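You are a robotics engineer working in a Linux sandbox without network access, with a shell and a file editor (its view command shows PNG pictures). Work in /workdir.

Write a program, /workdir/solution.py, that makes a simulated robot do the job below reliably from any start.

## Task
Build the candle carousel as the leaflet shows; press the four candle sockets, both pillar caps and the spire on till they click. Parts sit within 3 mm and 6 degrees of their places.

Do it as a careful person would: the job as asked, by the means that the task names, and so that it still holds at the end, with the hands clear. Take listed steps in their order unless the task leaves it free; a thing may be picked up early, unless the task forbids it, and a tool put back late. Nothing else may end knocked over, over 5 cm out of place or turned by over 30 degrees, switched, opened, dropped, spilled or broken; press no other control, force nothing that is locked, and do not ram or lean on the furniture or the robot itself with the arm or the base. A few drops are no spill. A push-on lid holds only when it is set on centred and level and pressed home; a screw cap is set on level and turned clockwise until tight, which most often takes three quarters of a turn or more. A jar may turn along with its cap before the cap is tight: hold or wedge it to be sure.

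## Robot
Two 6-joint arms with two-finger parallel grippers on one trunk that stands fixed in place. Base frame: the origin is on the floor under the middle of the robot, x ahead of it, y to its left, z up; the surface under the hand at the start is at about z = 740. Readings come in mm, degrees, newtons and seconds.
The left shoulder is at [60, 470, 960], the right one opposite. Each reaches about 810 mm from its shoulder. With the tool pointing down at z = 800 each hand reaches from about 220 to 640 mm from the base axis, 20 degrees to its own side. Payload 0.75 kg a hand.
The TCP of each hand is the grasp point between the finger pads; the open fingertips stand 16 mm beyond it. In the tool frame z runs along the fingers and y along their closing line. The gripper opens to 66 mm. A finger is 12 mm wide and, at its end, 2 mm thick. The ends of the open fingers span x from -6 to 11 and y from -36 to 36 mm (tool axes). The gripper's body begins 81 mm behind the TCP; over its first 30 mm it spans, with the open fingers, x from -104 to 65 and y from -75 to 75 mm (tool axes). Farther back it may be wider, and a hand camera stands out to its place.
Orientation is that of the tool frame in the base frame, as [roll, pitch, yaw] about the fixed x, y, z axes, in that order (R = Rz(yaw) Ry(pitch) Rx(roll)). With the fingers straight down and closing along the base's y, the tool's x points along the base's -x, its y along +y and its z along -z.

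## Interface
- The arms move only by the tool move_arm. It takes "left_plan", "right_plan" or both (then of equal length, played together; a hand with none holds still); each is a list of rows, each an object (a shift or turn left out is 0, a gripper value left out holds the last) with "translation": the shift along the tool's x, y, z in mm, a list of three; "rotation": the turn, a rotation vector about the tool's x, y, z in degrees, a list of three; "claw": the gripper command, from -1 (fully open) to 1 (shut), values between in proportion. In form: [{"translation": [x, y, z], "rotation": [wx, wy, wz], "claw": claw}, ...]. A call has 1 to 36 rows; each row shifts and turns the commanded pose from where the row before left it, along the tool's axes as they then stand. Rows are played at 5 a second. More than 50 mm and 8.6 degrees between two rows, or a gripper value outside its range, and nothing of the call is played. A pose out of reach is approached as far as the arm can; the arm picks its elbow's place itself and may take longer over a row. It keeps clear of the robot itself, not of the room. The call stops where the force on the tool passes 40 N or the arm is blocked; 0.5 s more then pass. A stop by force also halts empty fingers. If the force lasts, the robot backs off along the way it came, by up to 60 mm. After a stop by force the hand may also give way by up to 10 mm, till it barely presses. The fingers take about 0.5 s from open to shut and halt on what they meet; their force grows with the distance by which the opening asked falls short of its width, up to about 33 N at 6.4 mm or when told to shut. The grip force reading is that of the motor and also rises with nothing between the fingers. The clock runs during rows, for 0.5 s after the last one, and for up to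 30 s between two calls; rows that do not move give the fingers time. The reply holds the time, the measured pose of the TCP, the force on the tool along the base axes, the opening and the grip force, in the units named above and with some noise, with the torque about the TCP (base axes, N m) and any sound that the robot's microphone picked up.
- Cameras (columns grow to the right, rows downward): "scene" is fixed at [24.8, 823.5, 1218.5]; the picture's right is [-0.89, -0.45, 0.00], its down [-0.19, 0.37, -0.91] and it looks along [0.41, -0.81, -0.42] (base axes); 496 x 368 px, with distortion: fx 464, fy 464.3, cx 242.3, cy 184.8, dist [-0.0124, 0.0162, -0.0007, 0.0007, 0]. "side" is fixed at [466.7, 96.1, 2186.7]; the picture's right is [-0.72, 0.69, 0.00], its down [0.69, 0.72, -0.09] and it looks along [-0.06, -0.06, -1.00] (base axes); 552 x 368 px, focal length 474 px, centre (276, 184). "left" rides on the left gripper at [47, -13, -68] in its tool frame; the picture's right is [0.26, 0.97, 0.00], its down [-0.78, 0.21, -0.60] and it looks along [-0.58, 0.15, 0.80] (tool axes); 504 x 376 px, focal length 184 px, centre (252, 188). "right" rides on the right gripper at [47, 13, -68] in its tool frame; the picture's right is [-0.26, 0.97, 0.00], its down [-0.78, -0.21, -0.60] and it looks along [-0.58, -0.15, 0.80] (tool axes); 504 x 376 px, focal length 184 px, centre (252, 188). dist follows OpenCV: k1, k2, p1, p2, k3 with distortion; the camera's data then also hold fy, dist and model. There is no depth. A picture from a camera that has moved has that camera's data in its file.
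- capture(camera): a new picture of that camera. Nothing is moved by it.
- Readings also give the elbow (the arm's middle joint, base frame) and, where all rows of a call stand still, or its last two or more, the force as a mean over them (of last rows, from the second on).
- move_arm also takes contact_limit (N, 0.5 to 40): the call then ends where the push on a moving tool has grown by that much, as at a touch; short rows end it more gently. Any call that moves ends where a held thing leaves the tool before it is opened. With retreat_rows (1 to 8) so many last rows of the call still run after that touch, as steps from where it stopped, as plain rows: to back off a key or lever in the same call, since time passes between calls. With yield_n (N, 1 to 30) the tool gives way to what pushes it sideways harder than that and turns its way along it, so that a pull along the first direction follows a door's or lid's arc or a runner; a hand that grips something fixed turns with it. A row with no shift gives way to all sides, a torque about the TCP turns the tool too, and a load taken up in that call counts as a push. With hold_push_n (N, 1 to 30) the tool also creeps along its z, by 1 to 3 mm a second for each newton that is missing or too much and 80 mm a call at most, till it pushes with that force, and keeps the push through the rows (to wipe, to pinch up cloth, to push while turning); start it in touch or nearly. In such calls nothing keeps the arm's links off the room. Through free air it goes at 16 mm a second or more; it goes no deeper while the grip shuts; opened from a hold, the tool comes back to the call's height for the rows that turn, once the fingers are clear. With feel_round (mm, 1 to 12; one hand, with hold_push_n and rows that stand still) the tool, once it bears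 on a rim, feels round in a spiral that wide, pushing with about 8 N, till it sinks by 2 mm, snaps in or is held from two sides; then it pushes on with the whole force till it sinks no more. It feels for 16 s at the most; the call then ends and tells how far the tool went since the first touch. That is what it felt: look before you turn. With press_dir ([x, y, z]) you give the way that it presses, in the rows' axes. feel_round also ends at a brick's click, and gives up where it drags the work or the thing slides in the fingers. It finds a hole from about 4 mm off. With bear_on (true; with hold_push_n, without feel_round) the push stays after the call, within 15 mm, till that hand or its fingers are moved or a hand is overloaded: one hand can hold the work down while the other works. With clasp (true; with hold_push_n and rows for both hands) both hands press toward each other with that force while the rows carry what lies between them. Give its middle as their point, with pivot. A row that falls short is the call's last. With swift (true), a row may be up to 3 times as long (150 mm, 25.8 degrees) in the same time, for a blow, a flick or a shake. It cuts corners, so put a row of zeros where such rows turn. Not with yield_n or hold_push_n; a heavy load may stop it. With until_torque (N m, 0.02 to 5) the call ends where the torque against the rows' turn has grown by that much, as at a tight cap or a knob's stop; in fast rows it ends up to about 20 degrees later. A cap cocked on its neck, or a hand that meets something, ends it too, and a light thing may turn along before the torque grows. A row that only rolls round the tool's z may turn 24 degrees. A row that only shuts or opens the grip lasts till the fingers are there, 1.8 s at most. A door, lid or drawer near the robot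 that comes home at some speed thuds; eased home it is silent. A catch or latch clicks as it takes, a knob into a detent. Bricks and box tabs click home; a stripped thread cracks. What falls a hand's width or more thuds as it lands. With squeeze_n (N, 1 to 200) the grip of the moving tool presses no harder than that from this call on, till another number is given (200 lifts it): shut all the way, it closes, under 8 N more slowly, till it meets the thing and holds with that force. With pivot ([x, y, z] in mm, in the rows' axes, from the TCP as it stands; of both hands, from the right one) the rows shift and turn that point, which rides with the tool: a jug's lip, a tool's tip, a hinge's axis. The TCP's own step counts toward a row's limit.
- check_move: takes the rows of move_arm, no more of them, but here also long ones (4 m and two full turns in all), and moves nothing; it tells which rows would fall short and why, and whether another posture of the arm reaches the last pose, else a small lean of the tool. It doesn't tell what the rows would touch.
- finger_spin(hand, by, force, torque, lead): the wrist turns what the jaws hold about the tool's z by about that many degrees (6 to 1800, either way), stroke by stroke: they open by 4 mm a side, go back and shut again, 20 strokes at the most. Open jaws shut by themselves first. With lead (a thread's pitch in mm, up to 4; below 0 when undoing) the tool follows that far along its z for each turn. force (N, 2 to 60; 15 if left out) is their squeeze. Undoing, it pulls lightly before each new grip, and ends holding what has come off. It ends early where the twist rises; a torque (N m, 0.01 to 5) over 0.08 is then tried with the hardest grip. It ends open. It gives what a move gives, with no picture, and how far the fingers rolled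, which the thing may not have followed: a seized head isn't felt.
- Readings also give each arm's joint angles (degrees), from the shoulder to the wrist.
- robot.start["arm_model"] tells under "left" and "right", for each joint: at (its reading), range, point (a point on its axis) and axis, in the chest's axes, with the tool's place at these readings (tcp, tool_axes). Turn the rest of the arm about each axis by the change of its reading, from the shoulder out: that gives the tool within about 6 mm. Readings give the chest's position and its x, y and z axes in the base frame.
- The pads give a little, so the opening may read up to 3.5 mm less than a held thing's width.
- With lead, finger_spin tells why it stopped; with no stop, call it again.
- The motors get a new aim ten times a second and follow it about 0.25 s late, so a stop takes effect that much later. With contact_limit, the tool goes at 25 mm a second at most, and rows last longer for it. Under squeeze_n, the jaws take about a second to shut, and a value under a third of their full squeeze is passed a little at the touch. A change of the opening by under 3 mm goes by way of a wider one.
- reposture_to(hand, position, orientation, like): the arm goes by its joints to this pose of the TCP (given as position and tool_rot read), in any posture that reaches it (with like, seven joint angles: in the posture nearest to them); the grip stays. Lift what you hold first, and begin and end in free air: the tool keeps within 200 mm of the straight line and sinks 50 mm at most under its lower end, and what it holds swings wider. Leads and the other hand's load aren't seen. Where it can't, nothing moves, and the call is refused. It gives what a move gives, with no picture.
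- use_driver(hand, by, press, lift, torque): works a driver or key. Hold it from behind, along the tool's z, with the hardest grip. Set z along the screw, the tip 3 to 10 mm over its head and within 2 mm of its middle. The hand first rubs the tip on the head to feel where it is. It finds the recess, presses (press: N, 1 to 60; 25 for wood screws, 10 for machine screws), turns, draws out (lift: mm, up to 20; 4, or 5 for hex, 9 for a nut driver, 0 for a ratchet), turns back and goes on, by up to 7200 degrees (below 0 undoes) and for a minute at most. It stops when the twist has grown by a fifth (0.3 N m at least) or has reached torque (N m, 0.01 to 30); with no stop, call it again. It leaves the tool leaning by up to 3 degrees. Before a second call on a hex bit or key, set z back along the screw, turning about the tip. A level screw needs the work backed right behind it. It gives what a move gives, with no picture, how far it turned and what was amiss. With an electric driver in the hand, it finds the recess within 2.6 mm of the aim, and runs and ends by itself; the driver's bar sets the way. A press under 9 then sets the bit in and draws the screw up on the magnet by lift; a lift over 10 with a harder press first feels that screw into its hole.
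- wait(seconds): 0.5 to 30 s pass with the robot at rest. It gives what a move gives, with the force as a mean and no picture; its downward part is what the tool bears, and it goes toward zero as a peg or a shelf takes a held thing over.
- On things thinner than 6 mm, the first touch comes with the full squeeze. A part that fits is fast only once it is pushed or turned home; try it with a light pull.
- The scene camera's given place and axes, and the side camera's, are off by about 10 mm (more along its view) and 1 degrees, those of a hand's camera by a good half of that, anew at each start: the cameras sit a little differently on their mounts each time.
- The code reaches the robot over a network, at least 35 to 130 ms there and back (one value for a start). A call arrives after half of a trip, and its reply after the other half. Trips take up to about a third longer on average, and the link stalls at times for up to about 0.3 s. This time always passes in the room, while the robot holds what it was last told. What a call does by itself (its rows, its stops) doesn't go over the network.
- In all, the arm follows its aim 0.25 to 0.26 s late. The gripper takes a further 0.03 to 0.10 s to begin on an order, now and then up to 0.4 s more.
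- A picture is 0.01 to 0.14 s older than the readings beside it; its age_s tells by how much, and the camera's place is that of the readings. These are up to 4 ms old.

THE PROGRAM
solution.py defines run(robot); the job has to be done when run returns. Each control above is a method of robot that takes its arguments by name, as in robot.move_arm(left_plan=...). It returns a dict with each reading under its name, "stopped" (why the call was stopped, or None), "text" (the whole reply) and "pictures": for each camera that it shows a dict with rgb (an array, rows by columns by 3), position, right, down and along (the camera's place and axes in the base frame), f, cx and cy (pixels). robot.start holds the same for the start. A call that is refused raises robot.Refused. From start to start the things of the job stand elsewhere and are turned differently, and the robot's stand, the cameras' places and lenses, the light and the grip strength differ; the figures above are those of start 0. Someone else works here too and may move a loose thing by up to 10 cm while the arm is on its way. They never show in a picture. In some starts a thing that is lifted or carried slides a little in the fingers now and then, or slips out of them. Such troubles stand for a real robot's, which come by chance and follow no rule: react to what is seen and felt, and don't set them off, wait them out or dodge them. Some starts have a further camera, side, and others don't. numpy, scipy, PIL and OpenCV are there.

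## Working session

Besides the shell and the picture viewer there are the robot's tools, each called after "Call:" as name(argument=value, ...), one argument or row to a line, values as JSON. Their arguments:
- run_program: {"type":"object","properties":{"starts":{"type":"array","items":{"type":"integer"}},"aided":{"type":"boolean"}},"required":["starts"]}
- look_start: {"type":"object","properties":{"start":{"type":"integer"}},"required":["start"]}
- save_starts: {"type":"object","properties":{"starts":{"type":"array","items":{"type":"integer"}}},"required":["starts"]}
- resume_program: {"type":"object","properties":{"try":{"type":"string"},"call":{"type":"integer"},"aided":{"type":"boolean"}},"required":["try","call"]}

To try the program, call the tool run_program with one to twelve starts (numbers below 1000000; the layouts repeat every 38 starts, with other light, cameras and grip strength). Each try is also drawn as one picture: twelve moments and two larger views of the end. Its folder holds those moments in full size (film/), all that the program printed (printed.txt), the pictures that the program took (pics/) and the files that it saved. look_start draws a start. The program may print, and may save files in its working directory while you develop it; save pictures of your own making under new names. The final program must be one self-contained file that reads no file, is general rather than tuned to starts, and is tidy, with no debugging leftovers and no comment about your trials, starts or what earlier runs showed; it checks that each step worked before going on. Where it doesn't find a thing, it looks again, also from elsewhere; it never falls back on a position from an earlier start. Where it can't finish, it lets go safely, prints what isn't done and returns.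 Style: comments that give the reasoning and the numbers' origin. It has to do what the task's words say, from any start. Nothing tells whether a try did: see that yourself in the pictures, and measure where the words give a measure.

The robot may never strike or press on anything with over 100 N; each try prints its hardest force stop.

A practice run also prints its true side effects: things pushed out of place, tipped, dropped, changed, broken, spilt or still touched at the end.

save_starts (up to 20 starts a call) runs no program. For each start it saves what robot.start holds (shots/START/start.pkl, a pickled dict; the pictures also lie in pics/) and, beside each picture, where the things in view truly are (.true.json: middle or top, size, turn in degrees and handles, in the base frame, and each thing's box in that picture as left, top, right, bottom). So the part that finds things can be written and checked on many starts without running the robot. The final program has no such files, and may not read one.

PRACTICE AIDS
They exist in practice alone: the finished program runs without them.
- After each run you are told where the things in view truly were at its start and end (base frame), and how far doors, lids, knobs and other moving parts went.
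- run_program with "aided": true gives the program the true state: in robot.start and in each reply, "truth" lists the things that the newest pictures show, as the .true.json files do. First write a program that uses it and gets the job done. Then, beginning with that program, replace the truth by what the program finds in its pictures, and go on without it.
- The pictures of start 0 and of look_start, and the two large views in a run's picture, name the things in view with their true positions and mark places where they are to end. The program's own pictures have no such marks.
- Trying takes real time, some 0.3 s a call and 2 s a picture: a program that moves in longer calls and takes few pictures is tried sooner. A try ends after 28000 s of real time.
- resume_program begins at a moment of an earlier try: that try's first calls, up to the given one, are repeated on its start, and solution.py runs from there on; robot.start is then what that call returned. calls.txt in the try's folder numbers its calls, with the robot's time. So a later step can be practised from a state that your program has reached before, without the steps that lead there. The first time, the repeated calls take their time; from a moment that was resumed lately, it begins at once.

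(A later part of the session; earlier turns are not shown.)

```bash
cd /workdir && cat src/p3_shapes.py src/p4_vision.py
```

```text
# ---------------------------------------------------------------------------
# Shapes of the parts and of the hand, measured from close pictures. A shape's
# origin is the middle of its underside. A solid is a convex body given by planes
# (normal, offset), padded to one length so that many can be tested at once.
# ---------------------------------------------------------------------------
PLANES = 18


def solid(corners):
    planes = np.unique(ConvexHull(corners).equations.round(5), axis=0)
    return np.resize(planes, (PLANES, 4))


def box_corners(xs, ys, zs):
    return np.array(list(itertools.product(xs, ys, zs)), float)


def ring(radius, z, count):
    return radius * heading(np.arange(count) * 2 * np.pi / count) + z * UP


def distance_to(solids, points):
    """From each point to the nearest solid; negative inside, and too small off a corner."""
    planes = np.swapaxes(solids, 0, 1).reshape(-1, 4).astype(np.float32)
    heights = planes @ np.r_[points.T, np.ones((1, len(points)))].astype(np.float32)
    return heights.reshape(PLANES, len(solids), -1).max(0).min(0) if len(points) else np.zeros(0)


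class Shape:
    """A turned profile of (radius, z) and flat plates, with round holes (x, y, z, radius) on top.

    A plate is (pose, outline, thickness), its outline running anticlockwise.
    """

    def __init__(self, name, colours, profile=(), plates=(), holes=(), symmetry=None):
        self.name, self.colours, self.symmetry = name, colours, symmetry
        self.profile = np.array(profile, float).reshape(-1, 2)
        self.holes = np.array(holes, float).reshape(-1, 4)
        slopes = np.diff(self.profile, axis=0)
        self.normals = unit(np.c_[slopes[:, 1], -slopes[:, 0]])
        solids, bulk, broad, skin, ridges = [], [], [], [], []
        for (r0, z0), (r1, z1) in zip(self.profile, self.profile[1:]):
            if z1 > z0:
                solids.append(solid(np.r_[ring(max(r0, 0.1), z0, 16), ring(max(r1, 0.1), z1, 16)]))
                bulk.append(solid(np.r_[ring(max(r0, r1), z0, 16), ring(max(r0, r1), z1, 16)]))
                broad.append(max(r0, r1) > 20)
                levels = np.linspace([r0, z0], [r1, z1], int((z1 - z0) / 7) + 2)
                skin += [ring(r, z, int(r / 1.5) + 3) for r, z in levels]
        for pose, outline, thickness in plates:
            low = carry(pose, np.c_[outline, np.zeros(len(outline))])
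            top = pose[:3, 2]
            high = low + thickness * top
            solids.append(solid(np.r_[low, high]))
            bulk.append(solids[-1])
            broad.append(True)
            walls = unit(np.cross(np.roll(low, -1, 0) - low, top))
            for rim, face in ((high, top), (low, -top)):
                for a, b, wall in zip(rim, np.roll(rim, -1, 0), walls):
                    ridges.append((a, b, face, wall, [thickness] * 3))
                    skin.append(np.linspace(a, b, int(norm(b - a) / 12) + 2)[:-1])
        self.solids = np.array(solids)
        self.skin = np.unique(np.concatenate(skin).round(1), axis=0)  # points on walls and rims
        self.bulk = np.array(bulk)     # the solids with cones filled out, for distance_to()
        self.broad = self.bulk[broad]  # those with faces too wide for the skin to guard
        self.ridges = np.array(ridges).reshape(-1, 5, 3)
        self.height = self.skin[:, 2].max()
        self.radius = norm(self.skin[:, :2]).max()
        self.middle = self.height / 2 * UP
        self.size = norm(self.skin - self.middle).max()

    def edges(self, eye, spacing):
        """Samples of the edges that face an eye, all in the shape's frame.

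        Each row is: point, tangent, a direction into the material, a weight (lower for a
        crease, whose two sides may be shaded alike), and whether a twist of the shape moves it.
        """
        rows = []

        def add(points, tangents, first, second, crease):
            first, second = first + 0 * points, second + 0 * points
            facing = 1 * (((eye - points) * first).sum(1) > 0) + (((eye - points) * second).sum(1) > 0)
            weights = np.array([0, 1, crease])[facing]
            rows.append(np.c_[points, tangents + 0 * points, -first - second, weights][weights > 0])

        def spokes_for(radius):
            return ring(1, 0, int(2 * np.pi * radius / spacing) + 6)

        for (r, z), below, above in zip(self.profile[1:], self.normals, self.normals[1:]):
            if below[0] * above[1] > below[1] * above[0]:
                out = spokes_for(r)
                add(r * out + z * UP, np.cross(UP, out), below[0] * out + below[1] * UP,
                    above[0] * out + above[1] * UP, 0.5 * (below @ above < 0.4))
        for (r0, z0), (r1, z1), (nr, nz) in zip(self.profile, self.profile[1:], self.normals):
            if nr > 0.2 and abs(r0 - nz * (eye[2] - z0) / nr) < norm(eye[:2]):
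                half = np.arccos((r0 - nz * (eye[2] - z0) / nr) / norm(eye[:2]))
                count = int((z1 - z0) / spacing + 0.5)
                for out in heading(bearing(eye) + np.array([half, -half])):
                    a, along = r0 * out + z0 * UP, (r1 - r0) * out + (z1 - z0) * UP
                    points = a + np.outer(np.arange(count) + 0.5, along) / max(count, 1)
                    rows.append(np.c_[points, np.tile(np.r_[unit(along), -nr * out - nz * UP, 1], (count, 1))])
        turned = sum(map(len, rows))
        for a, b, face, wall, thickness in self.ridges:
            points = np.linspace(a, b, int(norm(b - a) / spacing) + 2)[1:-1]
            add(points, unit(b - a), face, wall, 0.5 * (thickness[0] > 5))
        for hole in self.holes[self.holes[:, 2] < eye[2]]:
            out = spokes_for(1.5 * hole[3])
            rows.append(np.c_[hole[:3] + hole[3] * out, np.cross(UP, out), out, np.ones(len(out))])
        rows = np.concatenate(rows)
        return np.c_[rows, np.arange(len(rows)) >= turned]


def board(length, width, thickness, corner):
    x, y = length / 2, width / 2
    half = [(x - corner, -y), (x, corner - y), (x, y - corner), (x - corner, y)]
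    return np.eye(4), np.r_[half, -np.array(half)], thickness


def fan_blades():
    half = np.array([(11, 2.8), (73, 15.6), (78.5, 3)])
    outline = np.r_[half * [1, -1], half[::-1]]
    return [(turn(2, k * 45 * DEG) @ lift(11.7) @ turn(0, 32.6 * DEG) @ lift(-0.8), outline, 1.6) for k in range(8)]


SOCKET_HOLES = carry(turn(2, 45 * DEG), ring(80.6, 18, 4))
PILLAR_HOLES = ring(72, 18, 2)
TREE_HOLES = ring(31.2, 21.6, 3)

BASE = Shape("base", ["dark"], [(0, 0), (93, 0), (99.75, 3.5), (99.75, 16.5), (98.4, 18), (0, 18)],
             holes=[(*p, 6.15) for p in SOCKET_HOLES] + [(*p, 9.1) for p in PILLAR_HOLES] + [(0, 0, 18, 11.15)],
             symmetry=np.pi)
SOCKET = Shape("candle socket", ["brass"],
               [(0, 0), (5, 0), (5, 8), (12, 8), (14, 9.9), (9, 10), (9, 26), (0, 26)], holes=[(0, 0, 26, 7.7)])
CANDLE = Shape("candle", ["red"], [(0, 0), (5.4, 0), (6.4, 1), (6.4, 60.4), (0.7, 68), (0.6, 73), (0, 73)])
BUSH = Shape("bush", ["white"], [(0, 0), (9.2, 0), (10, 0.8), (10, 20), (0, 20)], holes=[(0, 0, 18.9, 4.2)])
TREE = Shape("tree", ["green"], [(0, 0), (7.85, 0), (7.85, 11.4), (12.8, 11.4), (12.8, 19.3), (10.35, 22.1),
                                 (10.35, 31), (7.7, 33.8), (7.7, 38.4), (0, 52)])
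PILLAR = Shape("pillar", ["wood"],
               [(0, 0), (6.9, 0), (7.9, 1), (7.9, 128), (3.9, 128), (3.9, 146.2), (2.1, 148), (0, 148)])
TURNTABLE = Shape("turntable", ["wood", "brass"],
                  [(0, 0), (4, 0), (4, 13), (46, 13), (46, 21.6), (4, 21.6), (4, 150), (2.15, 150), (2.15, 189),
                   (1, 191), (0, 191)], holes=[(*p, 9.1) for p in TREE_HOLES], symmetry=2 * np.pi / 3)
BAR = Shape("cross bar", ["dark"], plates=[board(170, 21.5, 10, 3)], symmetry=np.pi,
            holes=[(-72, 0, 10, 5.4), (0, 0, 10, 6.05), (72, 0, 10, 5.4)])
CAP = Shape("pillar cap", ["red"], [(0, 0), (9.85, 0), (9.85, 11.4), (8.5, 15.6), (4.3, 19.3), (0, 20.3)])
FAN = Shape("fan", ["wood", "dark"], [(0, 0), (11.9, 0), (11.9, 32), (0, 32)], fan_blades(),
            holes=[(0, 0, 32, 2.3)], symmetry=np.pi / 4)
SPIRE = Shape("spire", ["brass"], [(0, 0), (6.9, 0), (6.9, 12.3), (0, 30)])
CANDLE_RACK = Shape("candle rack", ["wood"], plates=[board(219, 101.5, 18, 2.5)], symmetry=2 * np.pi)
PILLAR_RACK = Shape("pillar rack", ["wood"], plates=[board(228, 99, 18, 2.5)], symmetry=2 * np.pi)

LOOSE_PARTS = {FAN: 1, BAR: 1, TREE: 3, CAP: 2, SPIRE: 1, BUSH: 1}
# What stands in each rack at the start, and where.
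STOCK = {
    CANDLE_RACK: [(shape, shift([x, y, z])) for x in (-84, -28, 28, 84)
                  for shape, y, z in ((CANDLE, 28, 4), (SOCKET, -28, 10))],
    PILLAR_RACK: [(PILLAR, shift([-80, 0, 4])), (PILLAR, shift([-25, 0, 4])), (TURNTABLE, shift([65, 0, 9]))],
}


@functools.lru_cache(maxsize=None)
def hand_shape(side, opening, tips=16):
    """The hand's solids in the tool's frame, the two fingers first, and points on them."""
    stations = ((tips, (-1, 7), (0, 2)), (-20, (-14, 17), (3, 16)), (-50, (-28, 28), (5.5, 25)),
                (-78, (-28, 28), (8, 25)))
    pieces = [np.concatenate([box_corners(xs, sign * (opening / 2 + np.array(ys)), [z]) for z, xs, ys in stations])
              for sign in (1, -1)]
    pieces.append(box_corners((-25, 25), np.linspace(-75, 75, 7), (-103, -75)))           # the fingers' rail
    pieces.append(box_corners(np.linspace(-110, 25, 6), (-25, 25), (-140, -95)))          # the motor's box
    pieces.append(np.concatenate([ring(40, z, 8) for z in (-235, -190, -145, -103)]))     # the wrist
    pieces.append(box_corners((25, 68), -SIDES[side] * np.array([0, 30]), (-100, -71)))   # the camera
    between = [(piece[:-4] + piece[4:]) / 2 for piece in pieces[:2]]
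    return np.array([solid(piece) for piece in pieces]), np.concatenate(pieces + between)


class Thing:
    """A shape at a pose. support is the rack or part that it stands in, if any."""

    def __init__(self, shape, pose, support=None):
        self.shape, self.pose, self.support = shape, pose, support
        self.built = False

    @property
    def middle(self):
        return carry(self.pose, self.shape.middle)

    @property
    def skin(self):
        return carry(self.pose, self.shape.skin)

    @property
    def solids(self):
        return self.shape.solids @ inverse(self.pose)

# ---------------------------------------------------------------------------
# Vision. Only the hand cameras are used. A thing is found by scoring guesses of
# its pose, and measured by fitting its edges to those of the pictures.
# ---------------------------------------------------------------------------
GAMMA = 2.4  # the lens blurs light, not pixel values, so edges are measured in light


def camera_mount(side, errors):
    """A hand camera's pose in the tool's frame: as specified, then off by errors[6:]."""
    s = SIDES[side]
    axes = [[0.25608 * s, -0.77573, -0.57678], [0.96666, 0.20552 * s, 0.15276 * s], [0, -0.59667, 0.80249]]
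    return nudged(shift([47.6, -12.65 * s, -67.85]) @ spin(Rotation.from_matrix(axes).as_rotvec()), errors[6:])


def camera_pose(side, reading, errors):
    return forward(side, reading + errors[:6]) @ camera_mount(side, errors)


def packed(image):
    """An image of values from -1 to 1 in half the memory, as sample() takes it."""
    return (image * 32767).astype(np.int16)


def sample(image, pixels):
    """An integer image's values, as shares of their range, at any pixels; zero outside of it."""
    flat = pixels.reshape(-1, 2).astype(np.float32)
    padded = np.resize(flat, (len(flat) // 1024 + 1, 1024, 2))
    values = cv2.remap(image, padded, None, cv2.INTER_LINEAR) / np.float32(np.iinfo(image.dtype).max)
    return values.reshape((-1,) + image.shape[2:])[:len(flat)].reshape(pixels.shape[:-1] + image.shape[2:])


def hidden(eye, points, solids, grow=0.0):
    """Which points lie in or behind one of the solids, each grown by so many mm."""
    if len(solids) == 0:
        return np.zeros(len(points), bool)
    start = (solids[..., :3] @ eye + solids[..., 3] - grow).T.astype(np.float32)
    rate = (np.swapaxes(solids[..., :3], 0, 1) @ (points - eye).T).astype(np.float32) + 1e-9
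    crossing = -start[..., None] / rate
    enter = np.where(rate < 0, crossing, 0).max(0, initial=0)
    leave = np.where(rate > 0, crossing, 1).min(0, initial=1)
    return (enter < leave).any(0)


def in_the_way(things, eye, middle, size):
    """The solids of those things that may hide something of a ball from an eye."""
    solids = [np.zeros((0, PLANES, 4))]
    for thing in things:
        along = np.clip((thing.middle - eye) @ (middle - eye) / norm(middle - eye) ** 2, 0, 1)
        if norm(eye + along * (middle - eye) - thing.middle) < thing.shape.size + size:
            solids.append(thing.solids)
    return np.concatenate(solids)


def ramp(value, zero, one):
    return np.clip((value - zero) / (one - zero), 0, 1)


class View:
    """One picture of a hand camera, with where both arms stood for it."""

    def __init__(self, arm, picture, arms):
        self.arm, self.reading = arm, arm.reading.copy()
        self.hands = [(other, other.reading.copy(), round(other.opening)) for other in arms]
        self.rgb = np.ascontiguousarray(picture["rgb"], np.uint8)
        self.focal = picture["f"]
        self.centre = np.array([picture["cx"], picture["cy"]]) - 0.5
        self.light = packed(cv2.GaussianBlur(((self.rgb + np.float32(10)) / 265) ** GAMMA, (0, 0), 0.6))
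        self.recalibrate()

    def recalibrate(self):
        self.pose = camera_pose(self.arm.side, self.reading, self.arm.errors)
        solids = []
        for arm, reading, opening in self.hands:
            pieces = hand_shape(arm.side, opening)[0] @ inverse(forward(arm.side, reading + arm.errors[:6]))
            solids.append(pieces[:2] if arm is self.arm else pieces)
        self.fingers = np.concatenate(solids)
        vars(self).pop("coverage", None)

    def project(self, points):
        local = (points - origin(self.pose)) @ self.pose[:3, :3]
        return local[..., :2] / np.maximum(local[..., 2:], 1e-3) * self.focal + self.centre

    def shows(self, points, margin=1.5):
        """Which points are in the picture and not behind a hand."""
        inside = (abs(self.project(points) - self.centre) < self.centre - 5).all(-1)
        inside[inside] = ~hidden(origin(self.pose), points[inside], self.fingers, margin)
        return inside

    def coverage(self):
        """Which cells of the table's grid this view shows."""
        coarse = GRID[::2, ::2] + 15 * UP
        shown = self.shows(coarse.reshape(-1, 3), 3).reshape(coarse.shape[:2])
        return shown.repeat(2, 0).repeat(2, 1)[:GRID.shape[0], :GRID.shape[1]]

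    def grain(self):
        """Per pixel the doubled angle of the colour gradient, as a vector of length 0 to 1."""
        logs = cv2.GaussianBlur(np.log(self.rgb + np.float32(25)), (0, 0), 1.0)
        dx, dy = (cv2.Sobel(logs, -1, *order, scale=1 / 8) for order in ((1, 0), (0, 1)))
        xx, yy, xy = (dx * dx).mean(2), (dy * dy).mean(2), (dx * dy).mean(2)
        strongest = cv2.dilate(xx + yy, np.ones((3, 3)))
        return packed(np.dstack([xx - yy, 2 * xy]) / (0.5 * (xx + yy + strongest) + 0.015 ** 2)[..., None])

    def colours(self):
        """Per material, how well each pixel's colour fits, with the table top as the white."""
        table = box_corners(np.arange(300, 900, 15), np.arange(-600, 601, 15), [TABLE])
        smooth = cv2.GaussianBlur(self.rgb, (0, 0), 0.7)
        seen = np.log(np.r_[255 * sample(smooth, self.project(table[self.shows(table)])), np.full((20, 3), 180)] + 4)
        whiteness = seen.mean(1) - 3 * np.ptp(seen, axis=1)
        white = np.median(seen[whiteness >= np.percentile(whiteness, 60)], axis=0)
        red, green, blue = (np.log(plane + np.float32(4)) - float(w) for plane, w in zip(cv2.split(smooth), white))
        redness, yellowness, lightness = red - green, green - blue, (red + green) / 2
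        warm = ramp(redness, 0.04, 0.12) * ramp(redness, 0.75, 0.55)
        neutral = ramp(np.hypot(redness, yellowness), 0.25, 0.12)
        # The bush is as white as the table; only the shade in its bore and on its wall tells.
        shade = cv2.dilate(cv2.morphologyEx(lightness, cv2.MORPH_BLACKHAT, np.ones((21, 21))) * neutral,
                           np.ones((5, 5)))
        fits = {
            "red": ramp(redness - yellowness.clip(0), 0.35, 0.65),
            "green": ramp(redness, -0.12, -0.3) * ramp(yellowness, 0, 0.1),
            "brass": ramp(yellowness - 0.5 * redness, 0.3, 0.55) * ramp(redness, -0.05, 0.05),
            "wood": warm * ramp(yellowness, 0.12, 0.25) * ramp(yellowness, 0.9, 0.65) * ramp(lightness, -1.1, -0.65),
            "dark": warm * ramp(yellowness, 0.7, 0.5) * ramp(lightness, -0.35, -0.6),
            "white": neutral * ramp(shade, 0.05, 0.3),
            "table": neutral * ramp(lightness, -0.5, -0.25),
        }
        return {name: (255 * share).astype(np.uint8) for name, share in fits.items()}

    def colour_of(self, names):
        return np.maximum.reduce([self.colours[name] for name in names])

    def outline(self, thing, others=(), pixels=2.5):
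        """The edge samples of a thing that this view shows, about so many pixels apart.

        Returns short strokes along the edges in the thing's frame, their weights and
        whether a twist moves them.
        """
        eye, shape = origin(self.pose), thing.shape
        spacing = pixels * max(norm(thing.middle - eye) / self.focal, shape.size / 80)
        rows = shape.edges(carry(inverse(thing.pose), eye), spacing)
        rows = rows[self.shows(carry(thing.pose, rows[:, :3]))]
        points = carry(thing.pose, rows[:, :3])
        blockers = in_the_way([other for other in others if other is not thing], eye, thing.middle, shape.size)
        # Solids have no bores; the last 3 mm of a ray are spared for edges just inside one.
        rows = rows[~(hidden(eye, points + 3 * unit(eye - points), thing.solids, -0.15)
                      | hidden(eye, points, blockers, 0.3))]
        strokes = np.array([rows[:, :3], rows[:, :3] + 0.1 * rows[:, 3:6]])
        places, normals = self.trace(thing.pose, strokes)
        inward = self.project(carry(thing.pose, rows[:, :3] + 0.1 * rows[:, 6:9])) - places
        strokes[1] -= 0.2 * rows[:, 3:6] * ((normals * inward).sum(1) > 0)[:, None]
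        return strokes, rows[:, 9], rows[:, 10] > 0

    def trace(self, pose, strokes):
        """Where strokes fall in the picture, and their normals, which point off the material."""
        places, ahead = (self.project(carry(pose, points)) for points in strokes)
        return places, unit((ahead - places)[..., ::-1] * [1, -1])

    def nearest_edges(self, places, normals, reach):
        """Along each normal, the offset (pixels) and the clarity (0 to 1) of the likeliest edge."""
        offsets = np.arange(-reach - 1, reach + 1.01, 0.5)
        line = places[:, None] + offsets[:, None] * normals[:, None]
        aside = 0.8 * normals[:, None, ::-1] * [1, -1]
        values = sum(sample(self.light, np.clip(line + k * aside, 0, 2 * self.centre)) for k in (-1, 0, 1))
        slope = norm(values[:, 2:] - values[:, :-2])
        before, here, after = slope[:, :-2], slope[:, 1:-1], slope[:, 2:]
        contrast = here / norm(values[:, 2:-2]) / GAMMA
        clarity = contrast ** 2 / (contrast ** 2 + 0.045 ** 2) * ((here > before) & (here >= after))
        merit = clarity * np.sqrt(here / (here.max(1, keepdims=True) + 1e-6)) * np.exp(-(offsets[2:-2] / reach) ** 2)
        best = np.arange(len(places)), merit.argmax(1)
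        between = (after - before)[best] / np.maximum(2 * (2 * here - before - after)[best], 1e-6)
        return offsets[2:-2][best[1]] + 0.5 * np.clip(between, -1, 1), clarity[best]


def scorer(thing, views, others=()):
    """A function that rates poses near the thing's present one, from about 0 up to 1.

    An edge sample counts where the picture has an edge of its direction with the thing's
    colour on the inner side. The added count keeps a few lucky samples from rating high.
    """
    prepared = [(view, view.colour_of(thing.shape.colours), *view.outline(thing, others, 3.5)) for view in views]
    total = 8 + sum(weights.sum() for _, _, _, weights, _ in prepared)

    def rate(poses, twists):
        score = np.zeros(len(poses))
        for view, colour, strokes, weights, twisting in prepared:
            for chosen, frames in ((twisting, poses @ turn(2, twists)), (~twisting, poses)):
                if chosen.any():
                    places, normals = view.trace(frames, strokes[:, chosen])
                    grain, x, y = sample(view.grain, places), normals[..., 0], normals[..., 1]
                    agreement = grain[..., 0] * (x * x - y * y) + grain[..., 1] * 2 * x * y
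                    score += agreement * (0.3 + 0.7 * sample(colour, places - 1.8 * normals)) @ weights[chosen]
        return score / total
    return rate


def search(thing, views, others, spread, twist=0.0, pivot=0 * UP, count=500):
    """Moves a thing to its best rated pose and returns the rating.

    It may go by spread (three shifts, three turns about pivot) and twist about its own axis.
    """
    rate, start = scorer(thing, views, others), thing.pose @ shift(pivot)
    spread = np.r_[spread, twist]
    random = np.random.default_rng(0)
    guesses = np.r_[np.zeros((1, 7)), random.uniform(-1, 1, (count, 7))]
    for scatter in (0.2, 0.1, 0.05, 0.025, 0):
        steps = guesses * spread
        poses = nudged(start, steps[:, :6]) @ shift(-pivot)
        scores = rate(poses, steps[:, 6])
        order = np.argsort(0.01 * norm(guesses[:, :6] * (spread[:6] > 0)) ** 2 - scores)
        guesses = np.repeat(guesses[order[:6]], 25, 0)
        guesses[1:] += random.normal(0, scatter, guesses[1:].shape)
    thing.pose = poses[order[0]] @ turn(2, steps[order[0], 6])
    return scores[order[0]]


def fit(doubts, views, others=(), reaches=(3, 2, 1.5), view_doubt=(0.4, 0.12)):
    """Fits things to the edges of the views and returns how much of each was confirmed (0 to 1).

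    doubts maps a thing to (expected pose, pivot, six standard deviations about that pivot).
    The first view is the reference. Each other one may be off by view_doubt (mm, degrees),
    and keeps its corrected pose.
    """
    things = list(doubts)
    expected = [pose @ shift(pivot) for pose, pivot, _ in doubts.values()] + [view.pose for view in views]
    deviations = np.concatenate([np.maximum(d, 1e-5) for _, _, d in doubts.values()]
                                + [np.full(6, 1e-5)]
                                + [np.repeat([view_doubt[0], view_doubt[1] * DEG], 3)] * (len(views) - 1))
    for reach in reaches:
        matches = []
        for (i, thing), (k, view) in itertools.product(enumerate(things), enumerate(views, len(things))):
            strokes, weights, _ = view.outline(thing, others)
            if len(weights):
                places, normals = view.trace(thing.pose, strokes)
                offsets, clarity = view.nearest_edges(places, normals, reach)
                edges = places + offsets[:, None] * normals
                matches.append((i, k, thing, view, strokes[0], normals, edges, weights, clarity))
        for _ in range(4):
            frames = [thing.pose @ shift(doubts[thing][1]) for thing in things] + [view.pose for view in views]
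            matrix = np.diag(deviations ** -2.0)
            pull = matrix @ np.concatenate([step_between(a, b) for a, b in zip(frames, expected)])
            confirmed, shown = np.zeros(len(things)), np.full(len(things), 4.0)
            for i, k, thing, view, local, normals, edges, weights, clarity in matches:
                points = carry(thing.pose, local)
                places = view.project(points)
                misses = ((edges - places) * normals).sum(1)
                slopes = ((view.project(points + 0.01 * np.eye(3)[:, None]) - places) * normals).sum(2).T / 0.01
                rows = np.zeros((len(points), len(frames), 6))
                for index, sign in ((i, 1), (k, -1)):
                    rows[:, index] = sign * np.c_[slopes, np.cross(points - origin(frames[index]), slopes)]
                rows = rows.reshape(len(points), -1)
                trust = weights * clarity / (1 + (misses / (0.45 * reach)) ** 2) ** 2 / 0.6 ** 2
                matrix += rows.T @ (rows * trust[:, None])
                pull += rows.T @ (trust * misses)
                confirmed[i] += weights @ ((abs(misses) < 0.9) * ramp(clarity, 0.1, 0.4))
                shown[i] += weights.sum()
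            steps = np.linalg.solve(matrix, pull).reshape(-1, 6)
            for thing, frame, step in zip(things, frames, steps):
                thing.pose = nudged(frame, step) @ shift(-doubts[thing][1])
            for view, step in zip(views, steps[len(things):]):
                view.pose = nudged(view.pose, step)
    return confirmed / shown, matrix
```

```bash
cd /workdir && cat src/p4b_finding.py src/p5_calibration.py src/p6_planning.py
```

```text
# ---------------------------------------------------------------------------
# Finding. Colours from many views are laid over each other on a grid of the table.
# Where they match a shape's footprint, the shape's edges are looked for.
# ---------------------------------------------------------------------------
CELL = 4.0
GRID = np.stack(np.meshgrid(np.arange(180, 840, CELL), np.arange(-660, 661, CELL), [TABLE], indexing="ij"), -1)[:, :, 0]
LEAST_SCORE = 0.24  # a thing that is there scores 0.3 to 0.8, clutter and bare table less
IN_REACH = np.minimum(*(norm((GRID - shoulder(side))[..., :2]) for side in SIDES)) < 800


def from_above(views, colours, height):
    """A map over GRID of how far the views agree on some colours at a height over the table."""
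    total, count = np.zeros(GRID.shape[:2]), np.full(GRID.shape[:2], 0.2)
    for view in views:
        pixels = view.project(GRID[view.coverage] + height * UP)
        total[view.coverage] += sample(view.colour_of(colours), pixels)
        count += view.coverage
    return total / count


def footprint(points, corner, size):
    """The cells that the points' hull covers, in a grid of that size whose first cell is at corner."""
    mask = np.zeros(size, np.uint8)
    hull = cv2.convexHull(((points - corner)[:, 1::-1] * 4 / CELL).round().astype(np.int32))
    return cv2.fillConvexPoly(mask, hull, 1, shift=2)


def taken_by(things):
    return sum((footprint(thing.skin, GRID[0, 0], GRID.shape[:2]) for thing in things), 0 * GRID[..., 0]) > 0


def standing_attitudes(shape):
    return turn(2, np.arange(0, 180 if shape in (BAR, *STOCK) else 1, 10) * DEG)


def candidates(shape, attitudes, views, allowed, count):
    """The poses at which the shape's footprint best matches its colours, with the match (0 to 1)."""
    level = np.percentile(carry(attitudes[0], shape.skin)[:, 2], 60)
    colour = from_above(views, shape.colours, level).astype(np.float32)
    half = int(shape.size / CELL) + 6
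    matches = []
    for attitude in attitudes:
        inner = footprint(carry(attitude, shape.skin), -half * CELL, (2 * half + 1,) * 2)
        outer = cv2.dilate(inner, np.ones((9, 9))) - cv2.dilate(inner, np.ones((3, 3)))
        matches.append(cv2.filter2D(colour, -1, inner / inner.sum() - outer / outer.sum()))
    match, best, found = np.max(matches, 0) * allowed, np.argmax(matches, 0), []
    while len(found) < count and match.max() > 0.08:
        cell = np.unravel_index(match.argmax(), match.shape)
        found.append((shift(GRID[cell]) @ attitudes[best[cell]], match[cell]))
        match[norm(GRID - GRID[cell]) < max(0.6 * shape.size, 20)] = 0
    return found


def best_views(thing, views, others, count=4):
    """The views that show the most of a thing's outline."""
    shown = [len(view.outline(thing, others, 4)[1]) for view in views]
    return [views[i] for i in np.argsort(shown)[::-1][:count] if shown[i]]


def find(shape, attitudes, views, others, allowed, count=5):
    """Things of a shape that the views may show where no other thing is, as (score, thing), best first."""
    found = []
    for pose, match in candidates(shape, attitudes, views, allowed & ~taken_by(others), count):
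        thing = Thing(shape, pose)
        near = best_views(thing, views, others)
        slack = 6 + shape.size / 12
        search(thing, near, others, [slack, slack, 0, 0, 0, 7 * DEG * (len(attitudes) > 1)],
               (shape.symmetry or 0) / 2 * (len(attitudes) == 1), shape.middle)
        found.append((search(thing, near, others, [2, 2, 1.5, 0, 0, 0], count=60), thing))
        TRACE("    candidate", shape.name, origin(thing.pose), match, found[-1][0], len(near))
    found.sort(key=lambda pair: -pair[0])
    return [(score, thing) for i, (score, thing) in enumerate(found) if score > LEAST_SCORE
            and all(norm(thing.middle - better.middle) > shape.size for _, better in found[:i])]


def table_depth(views):
    """A map over GRID of how far each cell lies behind the table's front edge."""
    rise = np.gradient(cv2.GaussianBlur(from_above(views, ["table"], 0), (0, 0), 1), axis=0)
    columns = np.flatnonzero(abs(GRID[0, :, 1]) < 450)
    lines = itertools.product(range(len(GRID) // 2), np.linspace(-0.15, 0.15, 31))
    row, slope = max(lines, key=lambda line: rise[
        (line[0] + line[1] * GRID[0, columns, 1] / CELL).round().astype(int).clip(0), columns].sum())
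    return GRID[..., 0] - GRID[row, 0, 0] - slope * GRID[..., 1]

# ---------------------------------------------------------------------------
# Calibration. The base, seen from many postures, is the gauge from which each
# arm's joint offsets and camera mount are worked out anew at every start.
# ---------------------------------------------------------------------------
# Typical sizes of the twelve errors of an arm.
ERROR_SIZES = np.r_[np.array([1.2, 0.6, 0.6, 2.5, 2.5, 1.5]) * DEG, [5.0] * 3, [0.4 * DEG] * 3]


class Calibration:
    def __init__(self, arms, base):
        self.arms, self.base = arms, base
        self.sightings = []  # (view, index into places, base's pose in the camera, weight matrix)
        self.places = []     # x, y and yaw of each place in which the base has stood
        self.base_moved()

    def base_moved(self):
        self.places.append(np.r_[origin(self.base.pose)[:2], yaw_of(self.base.pose)])

    def views(self, arm):
        return [view for view, *_ in self.sightings if view.arm is arm]

    def add(self, view, others=()):
        """Measures the base in one view on its own and, if that is sound, solves again."""
        view.recalibrate()
        others = [other for other in others if other is not self.base]
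        spots = candidates(BASE, standing_attitudes(BASE), [view], norm(GRID - origin(self.base.pose)) < 60, 1)
        if not spots or view.shows(self.base.skin).mean() < 0.55:
            return False
        seen = Thing(BASE, standing(origin(spots[0][0]), yaw_of(self.base.pose)))
        loose = {seen: (seen.pose, 18 * UP, [30, 30, 30, 0.1, 0.1, 10])}
        fit(loose, [view], others, (12, 8, 5, 3))
        search(seen, [view], others, np.zeros(6), BASE.symmetry / 2)
        (confirmed,), matrix = fit(loose, [view], others, (5, 3, 2, 1.5))
        covariance = inverse(matrix)[:6, :6]
        TRACE("sighting", view.arm.side, confirmed, np.sqrt(np.diag(covariance)) * [1, 1, 1, 57, 57, 57])
        # The yaw is known to half a degree only where several holes are in view.
        if confirmed < 0.6 or covariance[5, 5] > (0.5 * DEG) ** 2:
            return False
        self.sightings.append((view, len(self.places) - 1, inverse(view.pose) @ seen.pose,
                               np.linalg.cholesky(inverse(covariance)).T))
        self.solve()
        return True

    def misses(self, unknowns):
        errors, places = unknowns[:24].reshape(2, 12) * ERROR_SIZES, unknowns[24:].reshape(-1, 3)
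        rows = []
        for view, index, relative, weight in self.sightings:
            seen = camera_pose(view.arm.side, view.reading, errors[self.arms.index(view.arm)]) @ relative
            x, y, yaw = places[index]
            rows.append(weight @ np.r_[carry(seen, 18 * UP) - [x, y, TABLE + 18], -seen[1, 2], seen[0, 2],
                                       wrap(yaw_of(seen) - yaw, BASE.symmetry)])
        return np.array(rows)

    def solve(self):
        """Gauss-Newton steps in which a sighting that disagrees with the rest loses its weight."""
        yaws = np.array([yaw_of(camera_pose(view.arm.side, view.reading, view.arm.errors) @ relative)
                         for view, index, relative, _ in self.sightings if index == len(self.places) - 1])
        self.places[-1][2] = min(yaws, key=lambda yaw: abs(wrap(yaws - yaw, BASE.symmetry)).sum())
        unknowns = np.concatenate([arm.errors / ERROR_SIZES for arm in self.arms] + self.places)
        prior = (np.arange(len(unknowns)) < 24).astype(float)
        for tolerance in (100, 25, 8, 5):
            misses = self.misses(unknowns)
            slopes = np.array([(self.misses(unknowns + step) - misses).ravel() / 1e-4
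                               for step in 1e-4 * np.eye(len(unknowns))])
            trusted = slopes * np.repeat(1 / (1 + (norm(misses) / tolerance) ** 2), 6)
            unknowns -= np.linalg.solve(trusted @ slopes.T + np.diag(prior + 1e-6),
                                        trusted @ misses.ravel() + prior * unknowns)
        for arm, errors in zip(self.arms, unknowns[:24].reshape(2, 12)):
            arm.errors = errors * ERROR_SIZES
        self.places = list(unknowns[24:].reshape(-1, 3))
        self.base.pose = standing(np.r_[self.places[-1][:2], TABLE], self.places[-1][2])
        self.residuals = norm(self.misses(unknowns))



# ---------------------------------------------------------------------------
# Planning: how far a posture keeps from everything, which postures suit a job,
# and by which way the arm gets there.
# ---------------------------------------------------------------------------
# Roughly how many mm some part of the hand travels for a radian of each joint.
JOINT_LEVERS = np.array([600, 550, 400, 150, 220, 110])
# The spindle in its rack is the tallest thing on the table.
ABOVE_EVERYTHING = TABLE + 200


def forearm_points(frames):
    elbow, wrist = origin(frames[2]), origin(frames[3])
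    return np.stack([wrist + share * (elbow - wrist) for share in np.linspace(0.1, 1, 8)], -2)


def strain(q):
    """A cost for postures near a joint's limit or with the wrist rolled far round."""
    room = np.minimum(q - JOINT_LOW, JOINT_HIGH - q)
    cost = (12 * DEG / (room.clip(0) + 6 * DEG)) ** 2
    return np.where(room.min(-1) > 0, cost.sum(-1) + 0.25 * q[..., 3] ** 2 + 0.3 * q[..., 5] ** 2, np.inf)


class Space:
    """The room as one arm has to respect it, for one opening and one load.

    rival is the other arm, load is (shape, its pose in the tool).
    The very ends of the fingers are left out: they are meant to come close to what is below.
    """

    def __init__(self, side, opening, things, rival=None, load=None, floor=TABLE):
        self.side, self.floor = side, floor
        self.solids, self.probes = hand_shape(side, round(opening), 8)[0], hand_shape(side, round(opening), 2)[1]
        if load:
            self.solids = np.r_[self.solids, load[0].bulk @ inverse(load[1])]
            self.probes = np.r_[self.probes, carry(load[1], load[0].skin[::3])]
        self.points = np.concatenate([np.zeros((0, 3))] + [thing.skin for thing in things])
        self.broad = np.concatenate([[solid(box_corners((0, 2000), (-2000, 2000), (0, floor)))]]
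                                    + [thing.shape.broad @ inverse(thing.pose) for thing in things])
        if rival:
            frames = joint_frames(rival.side, rival.q)
            solids, points = hand_shape(rival.side, round(rival.opening))
            # The other arm counts as 12 mm bigger all round, as both arms are off a little.
            cube = box_corners(*[(-1, 1)] * 3)
            self.points = np.r_[self.points, carry(frames[-1], points + 12 * unit(points - [0, 0, -100])),
                                (forearm_points(frames)[:, None] + 35 * cube).reshape(-1, 3)]
            self.broad = np.r_[self.broad, (solids - [0, 0, 0, 12]) @ inverse(frames[-1])]

    def clearance(self, q, far=45):
        """The least distance (mm, up to far) from anything, for each of a list of postures."""
        frames = joint_frames(self.side, q)
        low, high = self.probes.min(0) - far, self.probes.max(0) + far
        gaps = []
        for tool, forearm in zip(frames[-1], forearm_points(frames)):
            local = (self.points - origin(tool)) @ tool[:3, :3]
            local = local[((local > low) & (local < high)).all(1)]
            tall = self.points[self.points[:, 2] > forearm[:, 2].min() - far - 35]
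            gaps.append(min(distance_to(self.solids, local).min(initial=far),
                            distance_to(self.broad, carry(tool, self.probes)).min(),
                            cdist(tall, forearm).min(initial=far + 35) - 35))
        return np.array(gaps)

    def best(self, poses, costs=0.0, rise=(0,), least=3, comfortable=10, judge=lambda pose: 0):
        """(cost, pose) of the best tool pose that can also be lifted by each height in rise.

        Poses are looked into in the order of their cheap costs, till none can win any more.
        """
        q = backward(self.side, lift(np.array(rise, float))[:, None] @ poses)
        costs = costs + strain(q).max(0)
        winner = np.inf, None
        for i in np.argsort(costs):
            if costs[i] >= winner[0]:
                break
            gap = self.clearance(q[:, i]).min()
            if gap > least:
                total = costs[i] + max((comfortable / gap) ** 3 - 0.6, 0)
                total += judge(poses[i]) if total < winner[0] else 0
                winner = min(winner, (total, poses[i]), key=lambda pair: pair[0])
        return winner

    def havens(self, q, extra):
        """Postures above and behind a given one, and so many extra ones anywhere around it."""
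        pose = forward(self.side, q)
        back, inward = -pose[:3, 2], -heading(q[0])
        steps = [35 * UP, 80 * UP, 150 * UP, 230 * UP, 45 * back, 110 * back, 190 * back,
                 70 * inward + 20 * UP, 60 * inward + 150 * UP, 130 * inward + 220 * UP]
        scattered = np.random.default_rng(0).normal([0, 0, 50, 0, 0, 0], [60, 60, 50, 0.2, 0.2, 0.3], (extra, 6))
        poses = np.r_[shift(steps) @ pose, nudged(pose, np.r_[scattered, np.zeros((1, 6))])[:extra]]
        postures = backward(self.side, poses)
        postures = postures[(joint_room(postures) > -5 * DEG) & (origin(poses)[:, 2] < TABLE + 380)]
        return postures[self.clearance(postures) > 4]

    def route(self, start, goal, extra=0):
        """Postures a few mm apart from start to goal, and the clearance of each.

        The cheapest chain of straight joint moves is taken, where nearness to things makes a
        move dear. Moves are only looked into once they are part of the cheapest chain.
        """
        nodes = np.r_[[start, goal], self.havens(start, extra), self.havens(goal, extra),
                      [np.r_[q[0], np.array([-5, 75, 0, 90, 0]) * DEG] for q in (start, goal)]]
        lengths = norm((nodes[:, None] - nodes) * JOINT_LEVERS)
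        costs = (lengths + 30) * (1 - np.eye(len(nodes)))
        least = min(3 if extra else 8, self.clearance(nodes[:2]).min() - 1.5)
        checked = {}
        while True:
            previous = dijkstra(costs, indices=1, return_predecessors=True)[1]
            if previous[0] < 0 and extra:
                raise Trouble(f"the {self.side} arm has no free way")
            if previous[0] < 0:
                return self.route(start, goal, 50)
            chain = [0]
            while chain[-1] != 1:
                chain.append(previous[chain[-1]])
            moves = list(zip(chain, chain[1:]))
            if all(move in checked for move in moves):
                return [np.concatenate(column) for column in zip(*(checked[move] for move in moves))]
            for a, b in set(moves) - set(checked):
                path = np.linspace(nodes[a], nodes[b], int(lengths[a, b] / 4) + 2)
                marks, gaps = [0], list(self.clearance(path[:1]))
                while marks[-1] < len(path) - 1 and gaps[-1] > least:
                    marks.append(min(marks[-1] + 1 + int(max(gaps[-1], 0) / 6), len(path) - 1))
                    gaps.extend(self.clearance(path[marks[-1:]]))
                gaps = np.interp(np.arange(len(path)), marks, gaps)
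                checked[a, b], checked[b, a] = (path, gaps), (path[::-1], gaps[::-1])
                dearness = np.mean(np.maximum(40 / gaps.clip(2), 1) ** 2.5) if gaps.min() > least else np.inf
                costs[a, b] = costs[b, a] = lengths[a, b] * dearness + 30


def paced(path, gaps):
    """Picks the rows of a path: short ones near things, where the arm must not cut corners."""
    run = np.r_[0, np.cumsum(norm(np.diff(path, axis=0) * JOINT_LEVERS))]
    limits = np.clip(0.9 * gaps, 6, 40)
    limits[[0, -1]] = 3
    # A stride grows or shrinks by about 6 mm a row, which keeps the soft joints from swinging.
    strides = np.sqrt((limits ** 2 + 12 * abs(run - run[:, None])).min(1))
    rows = np.r_[0, np.cumsum(np.diff(run) / strides[1:])]
    marks = np.linspace(0, rows[-1], int(rows[-1]) + 2)[1:]
    return np.array([np.interp(marks, rows, angles) for angles in path.T]).T
```

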